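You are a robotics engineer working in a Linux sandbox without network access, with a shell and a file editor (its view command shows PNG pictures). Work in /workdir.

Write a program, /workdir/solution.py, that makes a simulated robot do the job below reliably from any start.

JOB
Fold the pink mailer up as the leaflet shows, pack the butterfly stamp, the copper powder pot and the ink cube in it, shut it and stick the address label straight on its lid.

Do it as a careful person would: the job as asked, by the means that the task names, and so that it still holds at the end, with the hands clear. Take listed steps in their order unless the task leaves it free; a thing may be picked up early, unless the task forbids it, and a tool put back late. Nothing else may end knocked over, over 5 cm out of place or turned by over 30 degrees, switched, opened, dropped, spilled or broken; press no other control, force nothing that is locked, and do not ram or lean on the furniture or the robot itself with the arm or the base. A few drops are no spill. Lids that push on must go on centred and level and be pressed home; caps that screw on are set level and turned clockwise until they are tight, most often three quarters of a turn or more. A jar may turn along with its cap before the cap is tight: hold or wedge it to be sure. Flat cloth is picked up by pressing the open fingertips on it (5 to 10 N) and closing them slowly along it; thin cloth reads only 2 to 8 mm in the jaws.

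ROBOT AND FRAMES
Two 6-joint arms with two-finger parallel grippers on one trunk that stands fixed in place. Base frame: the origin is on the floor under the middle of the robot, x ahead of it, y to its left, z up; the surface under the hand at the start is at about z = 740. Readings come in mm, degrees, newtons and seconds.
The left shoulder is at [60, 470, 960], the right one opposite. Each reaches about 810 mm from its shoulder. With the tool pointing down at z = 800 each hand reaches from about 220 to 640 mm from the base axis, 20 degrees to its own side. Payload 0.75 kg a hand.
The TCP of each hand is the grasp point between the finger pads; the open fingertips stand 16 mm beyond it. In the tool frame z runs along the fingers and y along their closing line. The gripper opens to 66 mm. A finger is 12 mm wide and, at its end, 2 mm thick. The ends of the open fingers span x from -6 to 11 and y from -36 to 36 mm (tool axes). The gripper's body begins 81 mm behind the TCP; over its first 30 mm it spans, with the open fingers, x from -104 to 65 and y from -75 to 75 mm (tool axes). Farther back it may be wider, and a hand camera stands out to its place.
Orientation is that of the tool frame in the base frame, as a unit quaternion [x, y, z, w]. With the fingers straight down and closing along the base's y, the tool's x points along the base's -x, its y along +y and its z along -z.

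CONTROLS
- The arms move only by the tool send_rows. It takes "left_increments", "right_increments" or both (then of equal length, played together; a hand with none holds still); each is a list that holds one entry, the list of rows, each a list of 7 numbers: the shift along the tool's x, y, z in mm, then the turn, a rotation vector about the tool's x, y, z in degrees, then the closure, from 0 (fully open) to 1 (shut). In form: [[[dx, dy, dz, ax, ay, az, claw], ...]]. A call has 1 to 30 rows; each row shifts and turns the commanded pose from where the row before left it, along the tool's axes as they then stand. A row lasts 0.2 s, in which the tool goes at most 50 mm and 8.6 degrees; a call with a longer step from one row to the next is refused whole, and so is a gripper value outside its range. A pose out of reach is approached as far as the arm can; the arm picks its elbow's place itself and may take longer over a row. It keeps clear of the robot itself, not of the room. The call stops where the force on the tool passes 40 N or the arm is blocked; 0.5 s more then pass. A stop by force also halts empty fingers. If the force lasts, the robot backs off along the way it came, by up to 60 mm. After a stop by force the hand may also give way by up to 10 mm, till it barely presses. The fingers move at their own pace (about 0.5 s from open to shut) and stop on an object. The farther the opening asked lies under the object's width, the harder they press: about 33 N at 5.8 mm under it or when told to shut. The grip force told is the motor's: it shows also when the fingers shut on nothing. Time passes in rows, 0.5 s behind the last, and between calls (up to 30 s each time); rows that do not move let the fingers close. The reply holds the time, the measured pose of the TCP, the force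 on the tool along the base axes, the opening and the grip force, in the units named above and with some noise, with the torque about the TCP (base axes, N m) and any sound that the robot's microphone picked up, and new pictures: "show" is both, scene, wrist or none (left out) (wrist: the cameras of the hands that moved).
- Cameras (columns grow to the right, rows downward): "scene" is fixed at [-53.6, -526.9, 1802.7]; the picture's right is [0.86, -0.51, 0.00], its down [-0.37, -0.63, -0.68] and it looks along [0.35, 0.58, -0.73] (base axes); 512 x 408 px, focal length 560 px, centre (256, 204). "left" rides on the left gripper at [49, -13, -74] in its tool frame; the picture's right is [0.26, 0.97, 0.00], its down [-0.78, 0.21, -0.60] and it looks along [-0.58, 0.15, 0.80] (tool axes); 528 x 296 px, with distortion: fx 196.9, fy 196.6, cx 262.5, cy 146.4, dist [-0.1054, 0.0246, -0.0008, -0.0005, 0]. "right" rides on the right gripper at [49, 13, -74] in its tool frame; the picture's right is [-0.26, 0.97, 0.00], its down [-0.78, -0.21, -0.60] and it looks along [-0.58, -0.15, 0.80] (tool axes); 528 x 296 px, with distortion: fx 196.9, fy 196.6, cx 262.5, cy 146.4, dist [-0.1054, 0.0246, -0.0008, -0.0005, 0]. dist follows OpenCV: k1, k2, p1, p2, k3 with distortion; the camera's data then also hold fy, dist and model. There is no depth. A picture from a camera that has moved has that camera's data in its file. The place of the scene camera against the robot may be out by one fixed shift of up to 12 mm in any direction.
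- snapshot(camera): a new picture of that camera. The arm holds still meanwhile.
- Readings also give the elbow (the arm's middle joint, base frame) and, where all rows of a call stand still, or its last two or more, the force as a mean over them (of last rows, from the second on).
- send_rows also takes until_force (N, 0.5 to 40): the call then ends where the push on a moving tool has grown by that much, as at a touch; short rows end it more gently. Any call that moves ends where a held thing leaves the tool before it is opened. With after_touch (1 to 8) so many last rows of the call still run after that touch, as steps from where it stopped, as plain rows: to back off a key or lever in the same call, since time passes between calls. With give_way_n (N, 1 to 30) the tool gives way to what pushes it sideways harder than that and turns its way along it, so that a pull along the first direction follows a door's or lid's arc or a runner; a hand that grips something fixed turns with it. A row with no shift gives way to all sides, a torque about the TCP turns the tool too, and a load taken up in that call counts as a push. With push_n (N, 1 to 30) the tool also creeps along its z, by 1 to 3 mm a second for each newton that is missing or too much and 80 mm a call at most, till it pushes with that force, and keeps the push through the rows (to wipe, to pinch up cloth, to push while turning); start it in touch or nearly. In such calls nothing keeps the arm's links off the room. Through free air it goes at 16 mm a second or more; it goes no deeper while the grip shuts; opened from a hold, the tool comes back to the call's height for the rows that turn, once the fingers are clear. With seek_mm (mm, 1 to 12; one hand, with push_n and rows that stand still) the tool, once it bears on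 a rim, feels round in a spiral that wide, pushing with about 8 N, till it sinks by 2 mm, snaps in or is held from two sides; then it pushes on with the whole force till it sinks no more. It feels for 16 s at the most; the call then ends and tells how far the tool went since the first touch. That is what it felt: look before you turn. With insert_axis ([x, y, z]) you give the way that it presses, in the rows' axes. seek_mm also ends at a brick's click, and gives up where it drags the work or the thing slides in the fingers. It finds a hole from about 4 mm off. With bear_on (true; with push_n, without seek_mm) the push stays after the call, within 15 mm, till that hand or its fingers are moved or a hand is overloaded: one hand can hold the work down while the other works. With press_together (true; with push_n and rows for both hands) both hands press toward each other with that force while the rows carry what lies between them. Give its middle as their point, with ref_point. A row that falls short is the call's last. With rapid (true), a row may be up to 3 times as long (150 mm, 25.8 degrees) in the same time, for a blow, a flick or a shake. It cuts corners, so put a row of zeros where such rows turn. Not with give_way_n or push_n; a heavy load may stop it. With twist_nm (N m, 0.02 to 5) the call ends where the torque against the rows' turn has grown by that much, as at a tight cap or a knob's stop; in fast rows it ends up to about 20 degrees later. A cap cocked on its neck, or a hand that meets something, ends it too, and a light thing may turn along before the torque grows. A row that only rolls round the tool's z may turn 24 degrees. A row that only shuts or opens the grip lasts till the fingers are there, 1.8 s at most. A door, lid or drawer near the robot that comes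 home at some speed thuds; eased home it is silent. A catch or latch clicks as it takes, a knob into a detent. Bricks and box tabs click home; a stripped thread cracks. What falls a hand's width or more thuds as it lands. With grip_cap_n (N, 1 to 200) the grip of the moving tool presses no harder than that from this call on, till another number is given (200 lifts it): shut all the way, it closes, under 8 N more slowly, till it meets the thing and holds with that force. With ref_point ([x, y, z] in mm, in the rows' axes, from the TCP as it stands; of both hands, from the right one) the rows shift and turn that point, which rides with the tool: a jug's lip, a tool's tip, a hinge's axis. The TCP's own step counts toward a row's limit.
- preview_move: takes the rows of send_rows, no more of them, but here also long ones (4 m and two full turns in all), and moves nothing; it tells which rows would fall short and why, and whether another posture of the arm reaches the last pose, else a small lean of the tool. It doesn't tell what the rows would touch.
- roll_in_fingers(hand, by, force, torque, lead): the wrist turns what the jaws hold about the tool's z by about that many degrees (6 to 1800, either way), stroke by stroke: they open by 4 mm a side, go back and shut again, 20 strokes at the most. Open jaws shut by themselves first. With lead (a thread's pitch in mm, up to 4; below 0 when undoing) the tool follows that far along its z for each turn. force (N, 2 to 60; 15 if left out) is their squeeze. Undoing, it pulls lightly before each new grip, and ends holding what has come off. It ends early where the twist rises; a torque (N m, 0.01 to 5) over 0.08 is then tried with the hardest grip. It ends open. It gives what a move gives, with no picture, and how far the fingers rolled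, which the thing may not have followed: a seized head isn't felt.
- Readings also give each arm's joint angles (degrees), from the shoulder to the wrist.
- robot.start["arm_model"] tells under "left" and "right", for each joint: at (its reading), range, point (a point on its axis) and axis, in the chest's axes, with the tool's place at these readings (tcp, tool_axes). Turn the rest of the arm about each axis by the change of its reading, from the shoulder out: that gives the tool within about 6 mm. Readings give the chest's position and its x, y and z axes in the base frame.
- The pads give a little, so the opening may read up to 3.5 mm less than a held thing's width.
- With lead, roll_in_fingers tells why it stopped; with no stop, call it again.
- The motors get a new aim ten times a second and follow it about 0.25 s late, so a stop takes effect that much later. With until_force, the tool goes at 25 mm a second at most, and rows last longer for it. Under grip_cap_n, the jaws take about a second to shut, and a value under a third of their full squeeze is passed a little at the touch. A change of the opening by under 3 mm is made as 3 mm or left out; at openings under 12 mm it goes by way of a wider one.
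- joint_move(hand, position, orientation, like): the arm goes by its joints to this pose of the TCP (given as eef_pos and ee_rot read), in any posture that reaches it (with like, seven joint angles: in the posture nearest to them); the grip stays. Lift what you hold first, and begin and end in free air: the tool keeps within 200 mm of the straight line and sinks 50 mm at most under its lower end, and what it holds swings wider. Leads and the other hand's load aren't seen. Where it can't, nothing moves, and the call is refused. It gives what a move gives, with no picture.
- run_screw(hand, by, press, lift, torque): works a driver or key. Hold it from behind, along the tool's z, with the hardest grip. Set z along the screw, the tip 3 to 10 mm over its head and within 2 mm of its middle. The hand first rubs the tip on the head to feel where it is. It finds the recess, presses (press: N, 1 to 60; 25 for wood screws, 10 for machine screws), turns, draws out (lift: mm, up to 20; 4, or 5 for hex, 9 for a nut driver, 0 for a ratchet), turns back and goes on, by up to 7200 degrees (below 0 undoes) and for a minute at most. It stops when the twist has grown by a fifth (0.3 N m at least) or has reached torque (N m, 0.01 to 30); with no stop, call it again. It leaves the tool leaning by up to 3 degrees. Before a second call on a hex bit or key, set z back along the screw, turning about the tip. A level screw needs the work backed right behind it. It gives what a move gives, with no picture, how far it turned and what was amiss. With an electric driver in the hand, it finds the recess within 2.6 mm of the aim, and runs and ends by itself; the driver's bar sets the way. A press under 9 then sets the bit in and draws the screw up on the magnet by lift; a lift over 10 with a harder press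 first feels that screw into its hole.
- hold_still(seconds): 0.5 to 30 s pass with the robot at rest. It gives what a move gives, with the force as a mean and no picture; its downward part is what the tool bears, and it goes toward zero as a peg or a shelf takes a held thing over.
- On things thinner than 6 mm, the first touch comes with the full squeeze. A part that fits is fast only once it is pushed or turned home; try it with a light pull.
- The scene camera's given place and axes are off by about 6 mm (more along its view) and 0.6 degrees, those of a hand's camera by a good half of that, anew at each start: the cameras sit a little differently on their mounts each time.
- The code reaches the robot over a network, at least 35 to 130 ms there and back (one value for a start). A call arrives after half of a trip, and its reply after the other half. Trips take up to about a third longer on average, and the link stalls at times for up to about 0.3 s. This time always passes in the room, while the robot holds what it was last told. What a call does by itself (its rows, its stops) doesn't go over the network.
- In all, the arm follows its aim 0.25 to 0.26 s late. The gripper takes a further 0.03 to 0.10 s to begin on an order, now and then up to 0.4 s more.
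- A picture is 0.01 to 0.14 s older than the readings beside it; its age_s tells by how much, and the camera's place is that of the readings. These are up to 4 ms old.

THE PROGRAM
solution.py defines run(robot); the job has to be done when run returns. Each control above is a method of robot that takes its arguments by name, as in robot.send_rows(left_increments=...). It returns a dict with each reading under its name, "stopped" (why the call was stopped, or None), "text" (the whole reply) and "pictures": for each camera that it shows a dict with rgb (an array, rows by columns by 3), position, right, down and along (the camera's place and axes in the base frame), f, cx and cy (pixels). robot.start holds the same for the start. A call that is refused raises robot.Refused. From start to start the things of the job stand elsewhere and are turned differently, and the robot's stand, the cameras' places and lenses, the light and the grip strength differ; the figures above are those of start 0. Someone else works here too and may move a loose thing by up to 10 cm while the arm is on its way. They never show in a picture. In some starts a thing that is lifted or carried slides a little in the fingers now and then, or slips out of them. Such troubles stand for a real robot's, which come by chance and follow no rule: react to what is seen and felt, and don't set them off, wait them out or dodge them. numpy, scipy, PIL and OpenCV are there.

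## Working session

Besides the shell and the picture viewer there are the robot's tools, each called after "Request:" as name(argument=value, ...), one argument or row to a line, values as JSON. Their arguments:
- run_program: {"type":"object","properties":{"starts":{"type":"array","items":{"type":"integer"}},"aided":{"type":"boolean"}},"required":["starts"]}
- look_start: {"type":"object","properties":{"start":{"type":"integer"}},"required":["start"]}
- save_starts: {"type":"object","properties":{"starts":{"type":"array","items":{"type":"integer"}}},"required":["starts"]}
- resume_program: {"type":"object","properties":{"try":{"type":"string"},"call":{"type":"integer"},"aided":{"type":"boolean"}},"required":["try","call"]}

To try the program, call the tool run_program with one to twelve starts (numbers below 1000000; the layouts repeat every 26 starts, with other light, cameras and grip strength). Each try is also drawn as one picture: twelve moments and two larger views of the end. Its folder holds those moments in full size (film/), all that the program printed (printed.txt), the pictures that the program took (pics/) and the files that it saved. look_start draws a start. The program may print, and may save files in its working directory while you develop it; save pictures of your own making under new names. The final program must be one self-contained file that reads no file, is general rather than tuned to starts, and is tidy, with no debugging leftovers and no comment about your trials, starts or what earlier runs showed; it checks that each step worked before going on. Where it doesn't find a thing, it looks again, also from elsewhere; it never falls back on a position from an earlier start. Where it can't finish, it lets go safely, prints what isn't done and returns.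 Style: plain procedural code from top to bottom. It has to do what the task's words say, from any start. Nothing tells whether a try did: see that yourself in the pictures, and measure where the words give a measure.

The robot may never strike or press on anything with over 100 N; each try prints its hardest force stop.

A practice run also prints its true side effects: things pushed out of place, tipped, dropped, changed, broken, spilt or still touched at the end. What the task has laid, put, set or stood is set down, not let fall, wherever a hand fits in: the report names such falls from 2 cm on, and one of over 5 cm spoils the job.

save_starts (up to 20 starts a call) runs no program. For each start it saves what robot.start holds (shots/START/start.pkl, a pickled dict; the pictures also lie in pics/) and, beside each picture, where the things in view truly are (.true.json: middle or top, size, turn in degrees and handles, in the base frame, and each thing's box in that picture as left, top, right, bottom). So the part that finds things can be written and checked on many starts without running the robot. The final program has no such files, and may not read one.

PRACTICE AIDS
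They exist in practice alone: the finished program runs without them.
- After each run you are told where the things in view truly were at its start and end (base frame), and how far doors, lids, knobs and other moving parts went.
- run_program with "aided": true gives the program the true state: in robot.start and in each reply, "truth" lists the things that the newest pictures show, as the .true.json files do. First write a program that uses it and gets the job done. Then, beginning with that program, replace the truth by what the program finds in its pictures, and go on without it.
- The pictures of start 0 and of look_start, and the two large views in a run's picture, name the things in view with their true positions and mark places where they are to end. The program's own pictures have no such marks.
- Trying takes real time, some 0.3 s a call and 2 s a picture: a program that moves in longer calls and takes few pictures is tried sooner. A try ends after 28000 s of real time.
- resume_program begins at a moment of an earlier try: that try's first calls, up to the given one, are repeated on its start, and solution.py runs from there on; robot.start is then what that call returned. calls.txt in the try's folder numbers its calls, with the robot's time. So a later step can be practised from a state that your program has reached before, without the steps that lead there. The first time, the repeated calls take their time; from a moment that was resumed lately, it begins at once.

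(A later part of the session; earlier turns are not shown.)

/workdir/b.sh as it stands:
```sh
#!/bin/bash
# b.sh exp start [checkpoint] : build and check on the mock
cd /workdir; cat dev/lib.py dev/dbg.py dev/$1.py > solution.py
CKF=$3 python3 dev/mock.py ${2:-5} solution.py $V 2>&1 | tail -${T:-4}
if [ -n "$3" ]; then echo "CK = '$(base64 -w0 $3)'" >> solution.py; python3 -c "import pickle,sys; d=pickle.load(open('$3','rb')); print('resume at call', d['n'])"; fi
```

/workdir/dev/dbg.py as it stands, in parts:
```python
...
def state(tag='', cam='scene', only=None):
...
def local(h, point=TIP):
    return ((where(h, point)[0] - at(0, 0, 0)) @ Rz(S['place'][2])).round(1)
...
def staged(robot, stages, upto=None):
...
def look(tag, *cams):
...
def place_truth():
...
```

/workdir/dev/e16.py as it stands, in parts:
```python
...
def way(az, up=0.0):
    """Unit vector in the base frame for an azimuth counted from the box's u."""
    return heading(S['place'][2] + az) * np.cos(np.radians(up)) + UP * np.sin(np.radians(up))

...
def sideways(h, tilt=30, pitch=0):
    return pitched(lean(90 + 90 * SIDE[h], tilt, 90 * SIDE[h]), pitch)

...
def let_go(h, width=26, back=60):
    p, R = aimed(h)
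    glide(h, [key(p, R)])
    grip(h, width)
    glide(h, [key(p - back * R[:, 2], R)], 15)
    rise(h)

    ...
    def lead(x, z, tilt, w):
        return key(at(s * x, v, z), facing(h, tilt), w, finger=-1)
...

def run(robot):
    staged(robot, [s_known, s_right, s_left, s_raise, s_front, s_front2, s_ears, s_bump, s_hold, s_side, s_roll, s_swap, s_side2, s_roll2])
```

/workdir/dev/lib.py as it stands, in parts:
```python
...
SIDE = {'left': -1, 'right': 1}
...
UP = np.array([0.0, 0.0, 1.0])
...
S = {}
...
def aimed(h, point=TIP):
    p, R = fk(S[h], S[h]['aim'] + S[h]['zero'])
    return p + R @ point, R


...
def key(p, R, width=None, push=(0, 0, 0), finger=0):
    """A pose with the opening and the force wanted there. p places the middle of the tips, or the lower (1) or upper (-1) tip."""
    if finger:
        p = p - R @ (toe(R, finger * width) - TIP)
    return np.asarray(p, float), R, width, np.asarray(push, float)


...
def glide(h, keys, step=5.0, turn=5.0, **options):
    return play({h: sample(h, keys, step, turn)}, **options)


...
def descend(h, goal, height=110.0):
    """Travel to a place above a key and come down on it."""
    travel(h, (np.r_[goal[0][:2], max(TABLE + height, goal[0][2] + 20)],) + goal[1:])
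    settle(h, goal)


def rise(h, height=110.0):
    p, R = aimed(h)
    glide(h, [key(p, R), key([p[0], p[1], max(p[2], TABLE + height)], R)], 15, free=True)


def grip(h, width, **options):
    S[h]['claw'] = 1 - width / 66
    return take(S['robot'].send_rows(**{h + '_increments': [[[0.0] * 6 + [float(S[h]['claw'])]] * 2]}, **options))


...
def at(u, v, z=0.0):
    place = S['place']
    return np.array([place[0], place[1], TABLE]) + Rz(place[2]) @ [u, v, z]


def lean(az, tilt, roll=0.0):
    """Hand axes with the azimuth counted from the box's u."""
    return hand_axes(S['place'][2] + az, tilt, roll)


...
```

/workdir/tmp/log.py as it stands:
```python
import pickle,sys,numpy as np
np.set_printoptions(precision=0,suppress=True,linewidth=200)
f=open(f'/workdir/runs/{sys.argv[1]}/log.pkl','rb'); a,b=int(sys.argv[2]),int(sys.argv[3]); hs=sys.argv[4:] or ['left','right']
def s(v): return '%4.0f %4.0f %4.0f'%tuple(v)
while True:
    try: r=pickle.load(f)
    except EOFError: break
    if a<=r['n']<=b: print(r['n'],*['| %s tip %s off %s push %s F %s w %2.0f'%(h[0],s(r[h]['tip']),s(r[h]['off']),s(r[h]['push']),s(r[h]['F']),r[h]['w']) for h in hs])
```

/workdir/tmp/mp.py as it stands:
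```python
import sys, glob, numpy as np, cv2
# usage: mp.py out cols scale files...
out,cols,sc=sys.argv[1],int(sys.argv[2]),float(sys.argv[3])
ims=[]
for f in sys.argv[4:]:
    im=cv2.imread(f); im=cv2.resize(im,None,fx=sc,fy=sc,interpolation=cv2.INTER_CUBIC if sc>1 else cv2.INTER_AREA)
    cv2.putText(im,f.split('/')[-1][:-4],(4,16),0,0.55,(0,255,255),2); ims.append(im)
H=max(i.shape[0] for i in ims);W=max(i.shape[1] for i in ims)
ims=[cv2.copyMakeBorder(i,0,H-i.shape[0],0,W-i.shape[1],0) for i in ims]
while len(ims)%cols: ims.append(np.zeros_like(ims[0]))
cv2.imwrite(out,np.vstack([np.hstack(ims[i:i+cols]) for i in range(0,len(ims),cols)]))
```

```bash
cd /workdir
cp dev/e16.py dev/e17.py; python3 - <<'E'
s=open('dev/e17.py').read()
a=s.index("def run(robot)")
s=s[:a]+'''LID = 54.5

def astride(h):
    return lean(90 + 90 * SIDE[h], 35, 180)

def hold_lid(h):
    goal = key(at(SIDE[h] * 10, LID, 134), astride(h), 40)
    descend(h, goal, 225); grip(h, 0)
    glide(h, [key(goal[0], goal[1], 0, -6 * UP)], 3)

def wing_key(h, a, r=30):
    u, v = 76.8 + r * np.cos(np.radians(a)) + 5 * np.sin(np.radians(a)), LID - r * np.sin(np.radians(a))
    w = max(0, LID + 4 - v)
    return key(at(SIDE[h] * u, v + w / 2, 116), astride(h), w)

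def fold_wing(h):
    descend(h, wing_key(h, -40, 38), 170)
    glide(h, [wing_key(h, a) for a in (-15, 0, 15, 30, 45)]); state(' wing %s' % local(h), h)
    glide(h, [wing_key(h, a) for a in (60, 75, 90, 105, 120)]); state(' wing %s' % local(h), h)
    glide(h, [wing_key(h, a) for a in (135, 150, 165, 175)]); grip(h, 0); look(' squeezed %s %s' % (local(h), S[h]['width']), 'scene', h)

def leave_wing(h):
    glide(h, [wing_key(h, a, r) for a, r in ((175, 30), (150, 30), (120, 30), (90, 30), (55, 36), (40, 60))], 8)
    rise(h, 170); S['fold'][h + ' wing'] = 90

def s_wing1():
    S['fold'].update({'lid': -1.5}); look(None, 'scene'); place_truth()
    rise('left', 225); hold_lid('left'); look('held %s' % S['left']['width'], 'scene', 'left'); place_truth()
    rise('right', 170); fold_wing('right')

def s_wing2():
    p, R = aimed('right'); glide('right', [key(p, R, 0, -6 * UP)], 3)
    let_go('left', 30, 110); look('swapped', 'scene', 'left'); place_truth()
    fold_wing('left'); leave_wing('left'); leave_wing('right'); look('wings', 'scene', 'left', 'right'); place_truth()

def tuck_key(h, lid, tuck, depth=33, press=0, u=-10):
    R = sideways(h, 18, np.interp(lid + tuck, (0, 60), (5, 20)))
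    a, b = np.radians(lid), np.radians(lid + tuck)
    normal = way(90, lid + tuck)
    p = at(u, 52.4 - 100.1 * np.sin(a) - depth * np.sin(b), 54.5 + 100.1 * np.cos(a) + depth * np.cos(b))
    return key(p + (1.4 + 6 * abs(R[:, 0] @ normal) - press) * normal, R, 0)

def s_close():
    h = 'right'
    R = sideways('left', 35)
    descend('left', key(at(-86, 5, 68), R, 0), 130); glide('left', [key(at(-86, 5, 56), R), key(at(-86, 5, 56), R, 0, -20 * UP)], 3)
    look('pinned', 'scene', 'left'); place_truth()
    rise(h, 225); descend(h, tuck_key(h, -9, 0, 36), 225)
    for part in ([(a, 0, 36) for a in range(0, 46, 9)], [(a, 0, 36) for a in range(54, 91, 9)], [(90, 30, 36, 2), (86, 55, 35, 4), (80, 72, 34, 5)],
                 [(70, 85, 33, 5), (58, 100, 32, 5), (54, 112, 31, 5)], [(62, 112, 30, 5), (74, 107, 28, 5)]):
        glide(h, [tuck_key(h, *k) for k in part], 5); look(' lid %s' % local(h), 'scene', h)
    glide(h, [tuck_key(h, 74, 107, 26, -14), tuck_key(h, 74, 107, -30, -14)], 6); look(' free', 'scene', h)
    R = aimed(h)[1]
    glide(h, [key(at(-10, -28, 115), R), key(at(-10, -32, 80), R), key(at(-10, -34, 56), R)], 5); look(' down %s' % local(h), 'scene', h)
    glide(h, [key(at(-10, -34, 55), R, 0, -10 * UP)], 3); look(' pressed %s' % local(h), 'scene', h)
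    rise(h, 130); rise('left', 130); look('shut', 'scene', 'left', 'right')

def run(robot):
    staged(robot, [s_known, s_right, s_left, s_raise, s_front, s_front2, s_ears, s_bump, s_hold, s_side, s_roll, s_swap, s_side2, s_roll2, s_wing1, s_wing2, s_close])
'''
open('dev/e17.py','w').write(s)
E
T=50 ./b.sh e17 5 runs/051_start5/ck_s_roll2.pkl
```

```text
CLOSE 3 left {'tuck': 2} ['settle', 'descend', 'hold_lid', 's_wing1']
CLOSE 4 left {'lid': -9, 'tuck': -15} ['grip', 'hold_lid', 's_wing1']
CLOSE 5 left {'lid': 1, 'tuck': -15} ['hold_lid', 's_wing1']
CLOSE 10 right {'right wing': -2} ['fold_wing', 's_wing1']
CLOSE 11 right {'lid': -5, 'tuck': -3, 'right wing': -4} ['fold_wing', 's_wing1']
CLOSE 12 right {'lid': -8, 'tuck': -4, 'right wing': -7} ['grip', 'fold_wing', 's_wing1']
CLOSE 13 right {'lid': -5, 'tuck': -6, 'right wing': -2} ['s_wing2']
CLOSE 14 left {'lid': 1, 'tuck': -15} ['let_go', 's_wing2']
CLOSE 15 left {'tuck': 1} ['grip', 'let_go', 's_wing2']
CLOSE 16 left {'tuck': -3} ['let_go', 's_wing2']
CLOSE 21 left {'left wing': -5} ['fold_wing', 's_wing2']
CLOSE 22 left {'lid': -8, 'tuck': -7, 'left wing': -8} ['fold_wing', 's_wing2']
CLOSE 23 left {'lid': -11, 'tuck': -7, 'left wing': -11} ['grip', 'fold_wing', 's_wing2']
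CLOSE 24 left {'lid': -3, 'tuck': -1, 'left wing': -1} ['leave_wing', 's_wing2']
CLOSE 26 right {'lid': -6, 'tuck': -6, 'right wing': -2} ['leave_wing', 's_wing2']
CLOSE 30 left {'left wing': 3} ['s_close']
calls 31 pics 18 t 579
Traceback (most recent call last):
  File "/workdir/dev/mock.py", line 69, in <module>
    try: G['run'](rb)
         ~~~~~~~~^^^^
  File "solution.py", line 942, in run
    staged(robot, [s_known, s_right, s_left, s_raise, s_front, s_front2, s_ears, s_bump, s_hold, s_side, s_roll, s_swap, s_side2, s_roll2, s_wing1, s_wing2, s_close])
    ~~~~~~^^^^^^^^^^^^^^^^^^^^^^^^^^^^^^^^^^^^^^^^^^^^^^^^^^^^^^^^^^^^^^^^^^^^^^^^^^^^^^^^^^^^^^^^^^^^^^^^^^^^^^^^^^^^^^^^^^^^^^^^^^^^^^^^^^^^^^^^^^^^^^^^^^^^^^^^^^^^
  File "solution.py", line 628, in staged
    f()
    ~^^
  File "solution.py", line 931, in s_close
    rise(h, 225); descend(h, tuck_key(h, -9, 0, 36), 225)
                  ~~~~~~~^^^^^^^^^^^^^^^^^^^^^^^^^^^^^^^^
  File "solution.py", line 296, in descend
    travel(h, (np.r_[goal[0][:2], max(TABLE + height, goal[0][2] + 20)],) + goal[1:])
    ~~~~~~^^^^^^^^^^^^^^^^^^^^^^^^^^^^^^^^^^^^^^^^^^^^^^^^^^^^^^^^^^^^^^^^^^^^^^^^^^^
  File "solution.py", line 269, in travel
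    q0, q1, p0 = arm['aim'] + arm['zero'], posture(h, p, R), aimed(h)[0]
                                           ~~~~~~~^^^^^^^^^
  File "solution.py", line 261, in posture
    raise Failed('the %s hand cannot reach %s %s' % (h, np.round(p), np.degrees(q)))
sol.Failed: the right hand cannot reach [440.  47. 965.] [50.7 53.2 22.9  8.1 87.  48.4]
resume at call 290
```

```bash
cd /workdir && python3 - <<'E'
s=open('dev/e17.py').read()
s=s.replace("R = sideways(h, 18, np.interp(lid + tuck, (0, 60), (5, 20)))","R = sideways(h, 20, 18)").replace("press=0, u=-10)","press=0, u=0)").replace("at(-10, -28","at(0, -28").replace("at(-10, -32","at(0, -32").replace("at(-10, -34","at(0, -34")
s=s.replace("rise(h, 225); descend(h, tuck_key(h, -9, 0, 36), 225)","rise(h, 220); descend(h, tuck_key(h, -7, 0, 36), 220)")
open('dev/e17.py','w').write(s)
E
T=14 ./b.sh e17 5 runs/051_start5/ck_s_roll2.pkl
```

```text
CLOSE 11 right {'lid': -5, 'tuck': -3, 'right wing': -4} ['fold_wing', 's_wing1']
CLOSE 12 right {'lid': -8, 'tuck': -4, 'right wing': -7} ['grip', 'fold_wing', 's_wing1']
CLOSE 13 right {'lid': -5, 'tuck': -6, 'right wing': -2} ['s_wing2']
CLOSE 14 left {'lid': 1, 'tuck': -15} ['let_go', 's_wing2']
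CLOSE 15 left {'tuck': 1} ['grip', 'let_go', 's_wing2']
CLOSE 16 left {'tuck': -3} ['let_go', 's_wing2']
CLOSE 21 left {'left wing': -5} ['fold_wing', 's_wing2']
CLOSE 22 left {'lid': -8, 'tuck': -7, 'left wing': -8} ['fold_wing', 's_wing2']
CLOSE 23 left {'lid': -11, 'tuck': -7, 'left wing': -11} ['grip', 'fold_wing', 's_wing2']
CLOSE 24 left {'lid': -3, 'tuck': -1, 'left wing': -1} ['leave_wing', 's_wing2']
CLOSE 26 right {'lid': -6, 'tuck': -6, 'right wing': -2} ['leave_wing', 's_wing2']
CLOSE 30 left {'left wing': 3} ['s_close']
CLOSE 33 right {'tuck': 0} ['settle', 'descend', 's_close']
calls 43 pics 37 t 621
resume at call 290
```

Request:
resume_program(
  try="051_start5",
  call=290,
  aided=true,
)

```text
start 5: the program ran to its end; ended at 639 s after 84 calls; force stops 0; side effects: none; picture: runs/052_start5/film.png
truly, at the start (base frame, mm): pink mailer middle [389.0, 17.0, 741.0], turned -90.0 degrees; butterfly stamp middle [602.0, 315.0, 752.0], turned -46.0 degrees; pink mailer inside top [393.0, 17.0, 743.0], turned -90.0 degrees; copper powder pot middle [434.0, 269.0, 758.0], turned 44.0 degrees; ink cube middle [339.0, 267.0, 750.0], turned 86.0 degrees; address label middle [443.0, -284.0, 815.0], turned -119.0 degrees; pink mailer left inner wall middle [388.0, 190.0, 741.0], turned to 0.0 degrees (shut 90.0, open 0.0); pink mailer left wall top middle [388.0, 161.0, 741.0], turned to -0.0 degrees (shut 90.0, open 0.0); pink mailer left outer wall middle [388.0, 132.0, 741.0], turned to -0.0 degrees (shut 90.0, open 0.0); pink mailer left back ear middle [465.0, 124.0, 741.0], turned to 0.0 degrees (shut 90.0, open 0.0); pink mailer left front ear middle [312.0, 123.0, 741.0], turned to -0.0 degrees (shut 90.0, open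 0.0); pink mailer front wall middle [311.0, 16.0, 741.0], turned to 0.0 degrees (shut 90.0, open 0.0); pink mailer right front ear middle [313.0, -91.0, 741.0], turned to -0.0 degrees (shut 90.0, open 0.0); pink mailer left lid wing middle [543.0, 114.0, 741.0], turned to 0.0 degrees (shut 90.0, open 0.0); pink mailer right outer wall middle [390.0, -98.0, 741.0], turned to -0.0 degrees (shut 90.0, open 0.0); pink mailer right wall top middle [390.0, -128.0, 741.0], turned to -0.0 degrees (shut 90.0, open 0.0)
truly, at the end (base frame, mm): pink mailer middle [378.0, 39.0, 741.0], turned -91.0 degrees; butterfly stamp middle [602.0, 315.0, 752.0], turned -46.0 degrees; copper powder pot middle [434.0, 269.0, 758.0], turned 44.0 degrees; ink cube middle [339.0, 267.0, 750.0], turned 86.0 degrees; address label middle [443.0, -284.0, 815.0], turned -119.0 degrees; pink mailer tuck flap middle [328.0, 40.0, 865.0], turned to 5.1 degrees (shut 90.0, open 0.0); pink mailer left lid wing middle [378.0, 112.0, 809.0], turned to 101.2 degrees (shut 90.0, open 0.0); pink mailer lid middle [388.0, 39.0, 824.0], turned to 53.1 degrees (shut 90.0, open 0.0); pink mailer left wall top middle [380.0, 124.0, 794.0], turned to 91.0 degrees (shut 90.0, open 0.0); pink mailer right lid wing middle [375.0, -34.0, 809.0], turned to 103.3 degrees (shut 90.0, open 0.0); pink mailer left outer wall middle [380.0, 127.0, 768.0], turned to 89.5 degrees (shut 90.0, open 0.0); pink mailer left inner wall middle [379.0, 120.0, 769.0], turned to 88.3 degrees (shut 90.0, open 0.0); pink mailer front wall middle [326.0, 40.0, 768.0], turned to 90.2 degrees (shut 90.0, open 0.0); pink mailer right wall top middle [376.0, -46.0, 794.0], turned to 94.4 degrees (shut 90.0, open 0.0); pink mailer right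 inner wall middle [376.0, -43.0, 768.0], turned to 84.8 degrees (shut 90.0, open 0.0); pink mailer back wall middle [429.0, 38.0, 768.0], turned to 90.8 degrees (shut 90.0, open 0.0)
truly, parts that move: pink mailer left inner wall turns from 90 (shut) to 0 (open) degrees: 0 at the start, 0 to 109.6 on the way, 88.3 at the end; pink mailer left wall top turns from 90 (shut) to 0 (open) degrees: -0 at the start, -0 to 94.1 on the way, 91 at the end; pink mailer left outer wall turns from 90 (shut) to 0 (open) degrees: -0 at the start, -0 to 91.5 on the way, 89.5 at the end; pink mailer left back ear turns from 90 (shut) to 0 (open) degrees: 0 at the start, 0 to 95.5 on the way, 89.4 at the end; pink mailer left front ear turns from 90 (shut) to 0 (open) degrees: -0 at the start, -0 to 107 on the way, 89.4 at the end; pink mailer front wall turns from 90 (shut) to 0 (open) degrees: 0 at the start, 0 to 91.3 on the way, 90.2 at the end; pink mailer right front ear turns from 90 (shut) to 0 (open) degrees: -0 at the start, -0 to 90.1 on the way, 89.4 at the end; pink mailer left lid wing turns from 90 (shut) to 0 (open) degrees: 0 at the start, 0 to 172 on the way, 101.2 at the end
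.0 [365.0, 32.0, 742.0] y-88.0 t0 Rtop=94 Rfe=89 Rin=85 Rout=90 Rbe=89 F=89 B=89 Ltop=91
[538s]  wing [105.7  49.5 114.8] [365.0, 32.0, 741.0] y-89.0 t0 Rwing=35 Rtop=94 Rout=90 Rin=85 B=90 Ltop=91 Lin=88 F=89
[540s]  wing [ 69.8  44.6 115.8] [365.0, 33.0, 742.0] y-89.0 t0 Rwing=122 Rtop=94 Rin=85 Rout=90 B=90 Ltop=91 Lin=88 F=89
[543s]  squeezed [ 48.8  52.7 114.9] 5.9 [367.0, 33.0, 742.0] y-87.0 t1 Rwing=172 lid=1 Rtop=94 Rin=85 Rout=90 B=90 F=89
== s_wing1 done, call 311
[552s] swapped [368.0, 35.0, 742.0] y-88.0 t1 Rwing=172 Rtop=94 Rin=85 Rout=90 B=90 F=89 Ltop=91
[559s]  wing [-103.5   48.9  115.5] [368.0, 35.0, 742.0] y-88.0 t0 Rwing=172 Lwing=39 Rtop=94 Ltop=91 Rin=85 Rout=90 Lout=90 B=90
[561s]  wing [-68.3  43.7 115. ] [368.0, 35.0, 742.0] y-88.0 t0 Rwing=172 Lwing=125 Ltop=91 Rtop=94 Lin=88 Lout=90 Rout=90 B=90
[569s]  squeezed [-50.8  57.3 114.2] 7.0 [373.0, 37.0, 742.0] y-92.0 t1 Lwing=172 Rwing=172 Ltop=91 Rtop=94 Lin=88 Lout=90 Rout=90 B=90
[581s] wings [378.0, 39.0, 741.0] y-91.0 t0 Lwing=101 Rwing=104 Rtop=94 Rout=90 B=90 F=89 Ltop=91 Lout=90 Rin=85 Rfe=89 Lin=88
== s_wing2 done, call 335
[593s] pinned [378.0, 39.0, 742.0] y-91.0 t0 Ltop=91 Lout=90 Lin=88 Lwing=101 Rwing=104 B=90 F=90 Rtop=94 Lfe=90
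[608s]  lid [  1.3 -36.5 157.5] [378.0, 39.0, 741.0] y-91.0 t0 Ltop=91 Lwing=101 tuck=4 Lout=90 Lin=88 Lfe=90 lid=40 B=92 Rwing=103 F=90 Rtop=94
[613s]  lid [ -1.4 -82.   63.2] [377.0, 39.0, 741.0] y-91.0 t0 Ltop=91 tuck=4 Lwing=101 Lout=90 Lin=88 Lfe=90 F=90 lid=85 B=91 Rwing=103
[616s]  lid [ -7.  -69.2  53.1] [378.0, 39.0, 741.0] y-91.0 t0 tuck=18 Ltop=91 Lwing=101 Lout=90 Lin=88 F=91 Lfe=90 lid=88 Rwing=103 Rtop=94
[619s]  lid [  0.  -38.3  84.5] [378.0, 39.0, 742.0] y-91.0 t0 Ltop=91 Lwing=101 tuck=9 Lout=90 Lin=88 lid=74 Lfe=90 F=91 Rwing=103 Rtop=94
[621s]  lid [ -0.5 -42.6  60.3] [378.0, 39.0, 741.0] y-91.0 t0 Ltop=91 tuck=8 Lwing=101 Lout=90 Lin=88 F=91 lid=88 Lfe=90 Rwing=103 Rtop=94
[625s]  free [378.0, 39.0, 742.0] y-91.0 t0 Ltop=91 tuck=7 Lwing=101 Lout=90 Lin=88 Lfe=90 lid=63 F=91 B=91 Rwing=103
[630s]  down [ -1.3 -33.5  61.4] [378.0, 39.0, 741.0] y-91.0 t0 Ltop=91 Lwing=101 lid=87 tuck=7 Lout=90 Lin=88 F=91 Lfe=90 Rwing=103 Rtop=94
[632s]  pressed [ -0.7 -34.   59.4] [378.0, 39.0, 741.0] y-91.0 t0 Ltop=91 Lwing=101 lid=88 tuck=5 Lout=90 Lin=88 F=90 Lfe=90 Rwing=103 Rtop=94
[639s] shut [378.0, 39.0, 741.0] y-91.0 t0 tuck=5 Lwing=101 lid=53 Ltop=91 Rwing=103 Lout=90 Lin=88 Lfe=89 F=90 Rtop=94 Rin=85 B=91
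== s_close done, call 374
```

```bash
cd /workdir
python3 tmp/log.py 052_start5 345 368 right; P=runs/052_start5/pics; ls $P | grep png | tail -26 | tr '\n' ' '
```

```text
345 | r tip   -1   75  188 off   -1    1   -1 push    0    0    0 F   -1    0    3 w  0
346 | r tip    1  -36  158 off    3   -1    2 push    0    0    0 F    9   12    0 w  0
349 | r tip   -1  -82   63 off    2    1    5 push    0    0    0 F    2    3    4 w  0
352 | r tip   -7  -69   53 off   -6    7   11 push    0    0    0 F   -6   -2   -1 w  0
355 | r tip    0  -38   84 off   -1   -0    1 push    0    0    0 F   -3   -3   -3 w  0
358 | r tip   -0  -43   60 off    3    0    6 push    0    0    0 F    2    2    6 w  0
361 | r tip    2  -65  112 off    0   -2    0 push    0    0    0 F   -0   -2   -5 w  0
364 | r tip   -1  -34   61 off    1    1    5 push    0    0    0 F    1    2    5 w  0
367 | r tip   -1  -34   59 off    0    1    4 push    0    0  -10 F    3    5   15 w  0
372_scene.png 373_left.png 378_scene.png 379_left.png 380_right.png 386_scene.png 387_left.png 392_scene.png 393_right.png 395_scene.png 396_right.png 398_scene.png 399_right.png 401_scene.png 402_right.png 404_scene.png 405_right.png 407_scene.png 408_right.png 410_scene.png 411_right.png 413_scene.png 414_right.png 417_scene.png 418_left.png 419_right.png 
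```

```bash
cd /workdir && P=runs/052_start5/pics; python3 tmp/mp.py tmp/m.png 3 1.0 $P/372_scene.png $P/378_scene.png $P/395_scene.png $P/398_scene.png $P/417_scene.png $P/396_right.png $P/399_right.png $P/418_left.png $P/419_right.png
```

```text
(no output)
```

View /workdir/tmp/m.png

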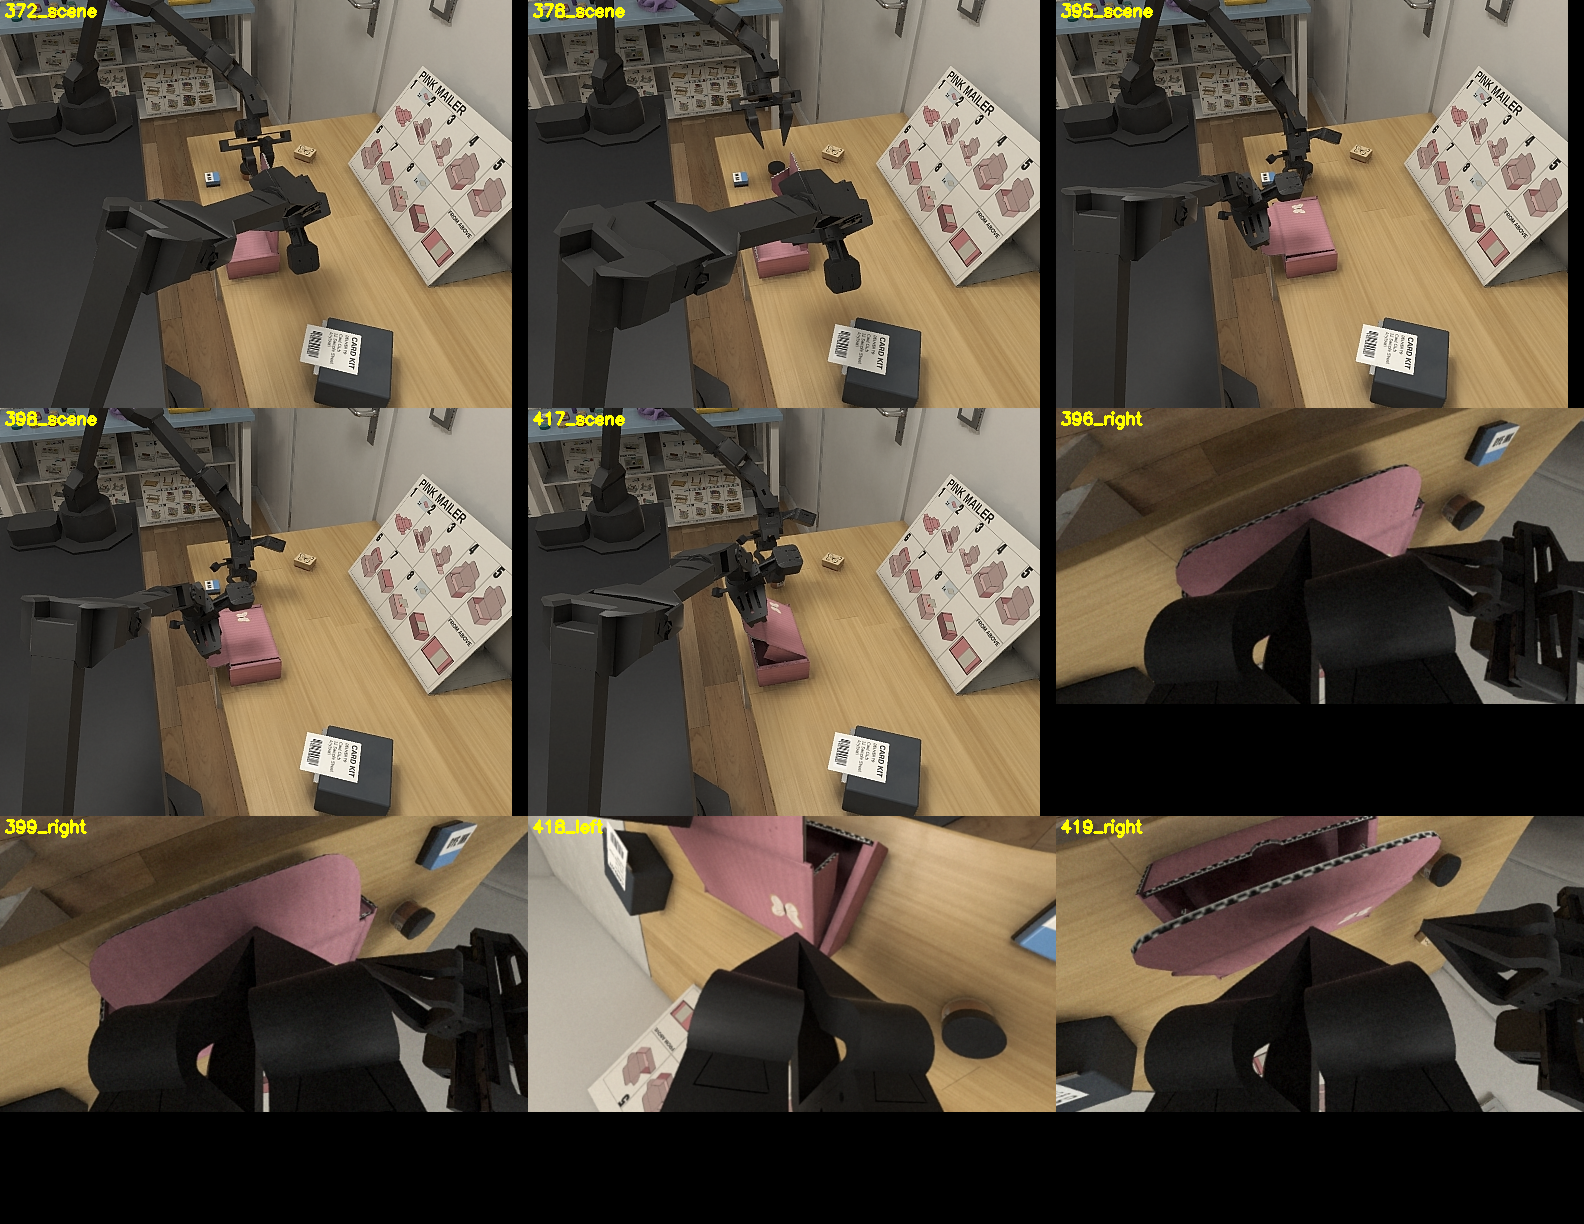

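```bash
cd /workdir && python3 - <<'E'
s=open('dev/e17.py').read()
a=s.index("    for part in ([(a, 0, 36)"); b=s.index("        glide(h, [tuck_key(h, *k) for k in part]")
s=s[:a]+"""    for part in ([(a, 0, 37) for a in range(0, 91, 9)], [(90, 15, 38, 9), (89, 35, 38, 13)], [(86, 55, 37, 13), (80, 72, 36, 12)],
                 [(70, 85, 34, 11), (58, 100, 32, 10), (54, 112, 31, 9)], [(62, 112, 30, 8), (74, 107, 28, 7)]):
"""+s[b:]
s=s.replace("for k in part], 5)","for k in part], 4)")
open('dev/e17.py','w').write(s)
E
T=4 ./b.sh e17 5 runs/052_start5/ck_s_wing2.pkl
```

```text
CLOSE 6 right {'tuck': 1} ['settle', 'descend', 's_close']
calls 18 pics 21 t 639
resume at call 335
```

Request:
resume_program(
  try="052_start5",
  call=335,
  aided=true,
)

```text
start 5: the program ran to its end; ended at 645 s after 41 calls; force stops 0; side effects: none; picture: runs/053_start5/film.png
truly, at the start (base frame, mm): pink mailer middle [389.0, 17.0, 741.0], turned -90.0 degrees; butterfly stamp middle [602.0, 315.0, 752.0], turned -46.0 degrees; pink mailer inside top [393.0, 17.0, 743.0], turned -90.0 degrees; copper powder pot middle [434.0, 269.0, 758.0], turned 44.0 degrees; ink cube middle [339.0, 267.0, 750.0], turned 86.0 degrees; address label middle [443.0, -284.0, 815.0], turned -119.0 degrees; pink mailer left inner wall middle [388.0, 190.0, 741.0], turned to 0.0 degrees (shut 90.0, open 0.0); pink mailer left wall top middle [388.0, 161.0, 741.0], turned to -0.0 degrees (shut 90.0, open 0.0); pink mailer left outer wall middle [388.0, 132.0, 741.0], turned to -0.0 degrees (shut 90.0, open 0.0); pink mailer left back ear middle [465.0, 124.0, 741.0], turned to 0.0 degrees (shut 90.0, open 0.0); pink mailer left front ear middle [312.0, 123.0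, 741.0], turned to -0.0 degrees (shut 90.0, open 0.0); pink mailer front wall middle [311.0, 16.0, 741.0], turned to 0.0 degrees (shut 90.0, open 0.0); pink mailer right front ear middle [313.0, -91.0, 741.0], turned to -0.0 degrees (shut 90.0, open 0.0); pink mailer left lid wing middle [543.0, 114.0, 741.0], turned to 0.0 degrees (shut 90.0, open 0.0); pink mailer right outer wall middle [390.0, -98.0, 741.0], turned to -0.0 degrees (shut 90.0, open 0.0); pink mailer right wall top middle [390.0, -128.0, 741.0], turned to -0.0 degrees (shut 90.0, open 0.0)
truly, at the end (base frame, mm): pink mailer middle [380.0, 39.0, 741.0], turned -90.0 degrees; butterfly stamp middle [602.0, 315.0, 752.0], turned -46.0 degrees; copper powder pot middle [434.0, 269.0, 758.0], turned 44.0 degrees; ink cube middle [339.0, 267.0, 750.0], turned 86.0 degrees; address label middle [443.0, -284.0, 815.0], turned -119.0 degrees; pink mailer tuck flap middle [329.0, 39.0, 861.0], turned to 16.5 degrees (shut 90.0, open 0.0); pink mailer left lid wing middle [379.0, 112.0, 809.0], turned to 101.2 degrees (shut 90.0, open 0.0); pink mailer lid middle [390.0, 39.0, 824.0], turned to 52.8 degrees (shut 90.0, open 0.0); pink mailer left wall top middle [380.0, 124.0, 794.0], turned to 91.0 degrees (shut 90.0, open 0.0); pink mailer left outer wall middle [380.0, 127.0, 768.0], turned to 89.5 degrees (shut 90.0, open 0.0); pink mailer left inner wall middle [380.0, 120.0, 769.0], turned to 88.3 degrees (shut 90.0, open 0.0); pink mailer right lid wing middle [379.0, -34.0, 810.0], turned to 103.3 degrees (shut 90.0, open 0.0); pink mailer front wall middle [329.0, 39.0, 768.0], turned to 90.3 degrees (shut 90.0, open 0.0); pink mailer right wall top middle [380.0, -47.0, 794.0], turned to 94.4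 degrees (shut 90.0, open 0.0); pink mailer right inner wall middle [380.0, -43.0, 768.0], turned to 84.8 degrees (shut 90.0, open 0.0); pink mailer back wall middle [431.0, 38.0, 768.0], turned to 90.8 degrees (shut 90.0, open 0.0)
truly, parts that move: pink mailer left inner wall turns from 90 (shut) to 0 (open) degrees: 0 at the start, 0 to 88.3 on the way, 88.3 at the end; pink mailer left wall top turns from 90 (shut) to 0 (open) degrees: -0 at the start, -0 to 91 on the way, 91 at the end; pink mailer left outer wall turns from 90 (shut) to 0 (open) degrees: -0 at the start, -0 to 89.6 on the way, 89.5 at the end; pink mailer left back ear turns from 90 (shut) to 0 (open) degrees: 0 at the start, 0 to 0 on the way, 0 at the end; pink mailer left front ear turns from 90 (shut) to 0 (open) degrees: -0 at the start, -0 to 89.5 on the way, 89.4 at the end; pink mailer front wall turns from 90 (shut) to 0 (open) degrees: 0 at the start, 0 to 91.5 on the way, 90.3 at the end; pink mailer right front ear turns from 90 (shut) to 0 (open) degrees: -0 at the start, -0 to 89.4 on the way, 89.4 at the end; pink mailer left lid wing turns from 90 (shut) to 0 (open) degrees: 0 at the start, 0 to 172 on the way, 101.2 at the end
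[593s] pinned [378.0, 39.0, 742.0] y-91.0 t0 Ltop=91 Lout=90 Lin=88 Lwing=101 Rwing=104 B=90 F=90 Rtop=94 Lfe=89
[616s]  lid [ -2.1 -83.8  63.5] [378.0, 39.0, 742.0] y-91.0 t0 Ltop=91 tuck=4 Lwing=101 Lout=90 Lin=88 Lfe=89 F=90 lid=85 B=91 Rwing=103
[619s]  lid [ -6.6 -77.4  39.2] [378.0, 39.0, 741.0] y-91.0 t0 tuck=43 Ltop=91 F=92 Lwing=101 Lout=90 Lin=88 Lfe=90 lid=86 Rwing=103 B=92
[621s]  lid [ -8.4 -72.7  41.7] [378.0, 39.0, 741.0] y-91.0 t0 tuck=46 Ltop=91 F=92 Lwing=101 Lout=90 Lin=88 Lfe=89 lid=86 Rwing=103 B=91
[624s]  lid [ -0.5 -34.8  84.4] [380.0, 39.0, 742.0] y-90.0 t0 Ltop=91 Lwing=101 tuck=22 Lout=90 Lin=88 lid=74 Lfe=89 F=91 Rwing=103 Rtop=94
[627s]  lid [ -1.5 -43.1  60.6] [380.0, 39.0, 741.0] y-90.0 t0 Ltop=91 tuck=22 Lwing=101 Lout=90 Lin=88 F=91 lid=87 Lfe=89 Rwing=103 Rtop=94
[631s]  free [380.0, 39.0, 742.0] y-90.0 t0 Ltop=91 tuck=22 Lwing=101 Lout=90 Lin=88 Lfe=89 lid=59 F=91 B=91 Rwing=103
[636s]  down [ -3.1 -35.   62.2] [380.0, 39.0, 742.0] y-90.0 t0 Ltop=91 Lwing=101 tuck=22 Lout=90 Lin=88 lid=87 F=91 Lfe=89 Rwing=103 Rtop=94
[637s]  pressed [ -2.4 -35.8  60. ] [380.0, 39.0, 741.0] y-90.0 t0 Ltop=91 tuck=16 Lwing=101 Lout=90 Lin=88 lid=87 F=90 Lfe=89 Rwing=103 Rtop=94
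[645s] shut [380.0, 39.0, 741.0] y-90.0 t0 tuck=16 Lwing=101 lid=53 Ltop=91 Lout=90 Lin=88 Rwing=103 Lfe=89 F=90 Rtop=94 Rin=85 B=91
== s_close done, call 376
```

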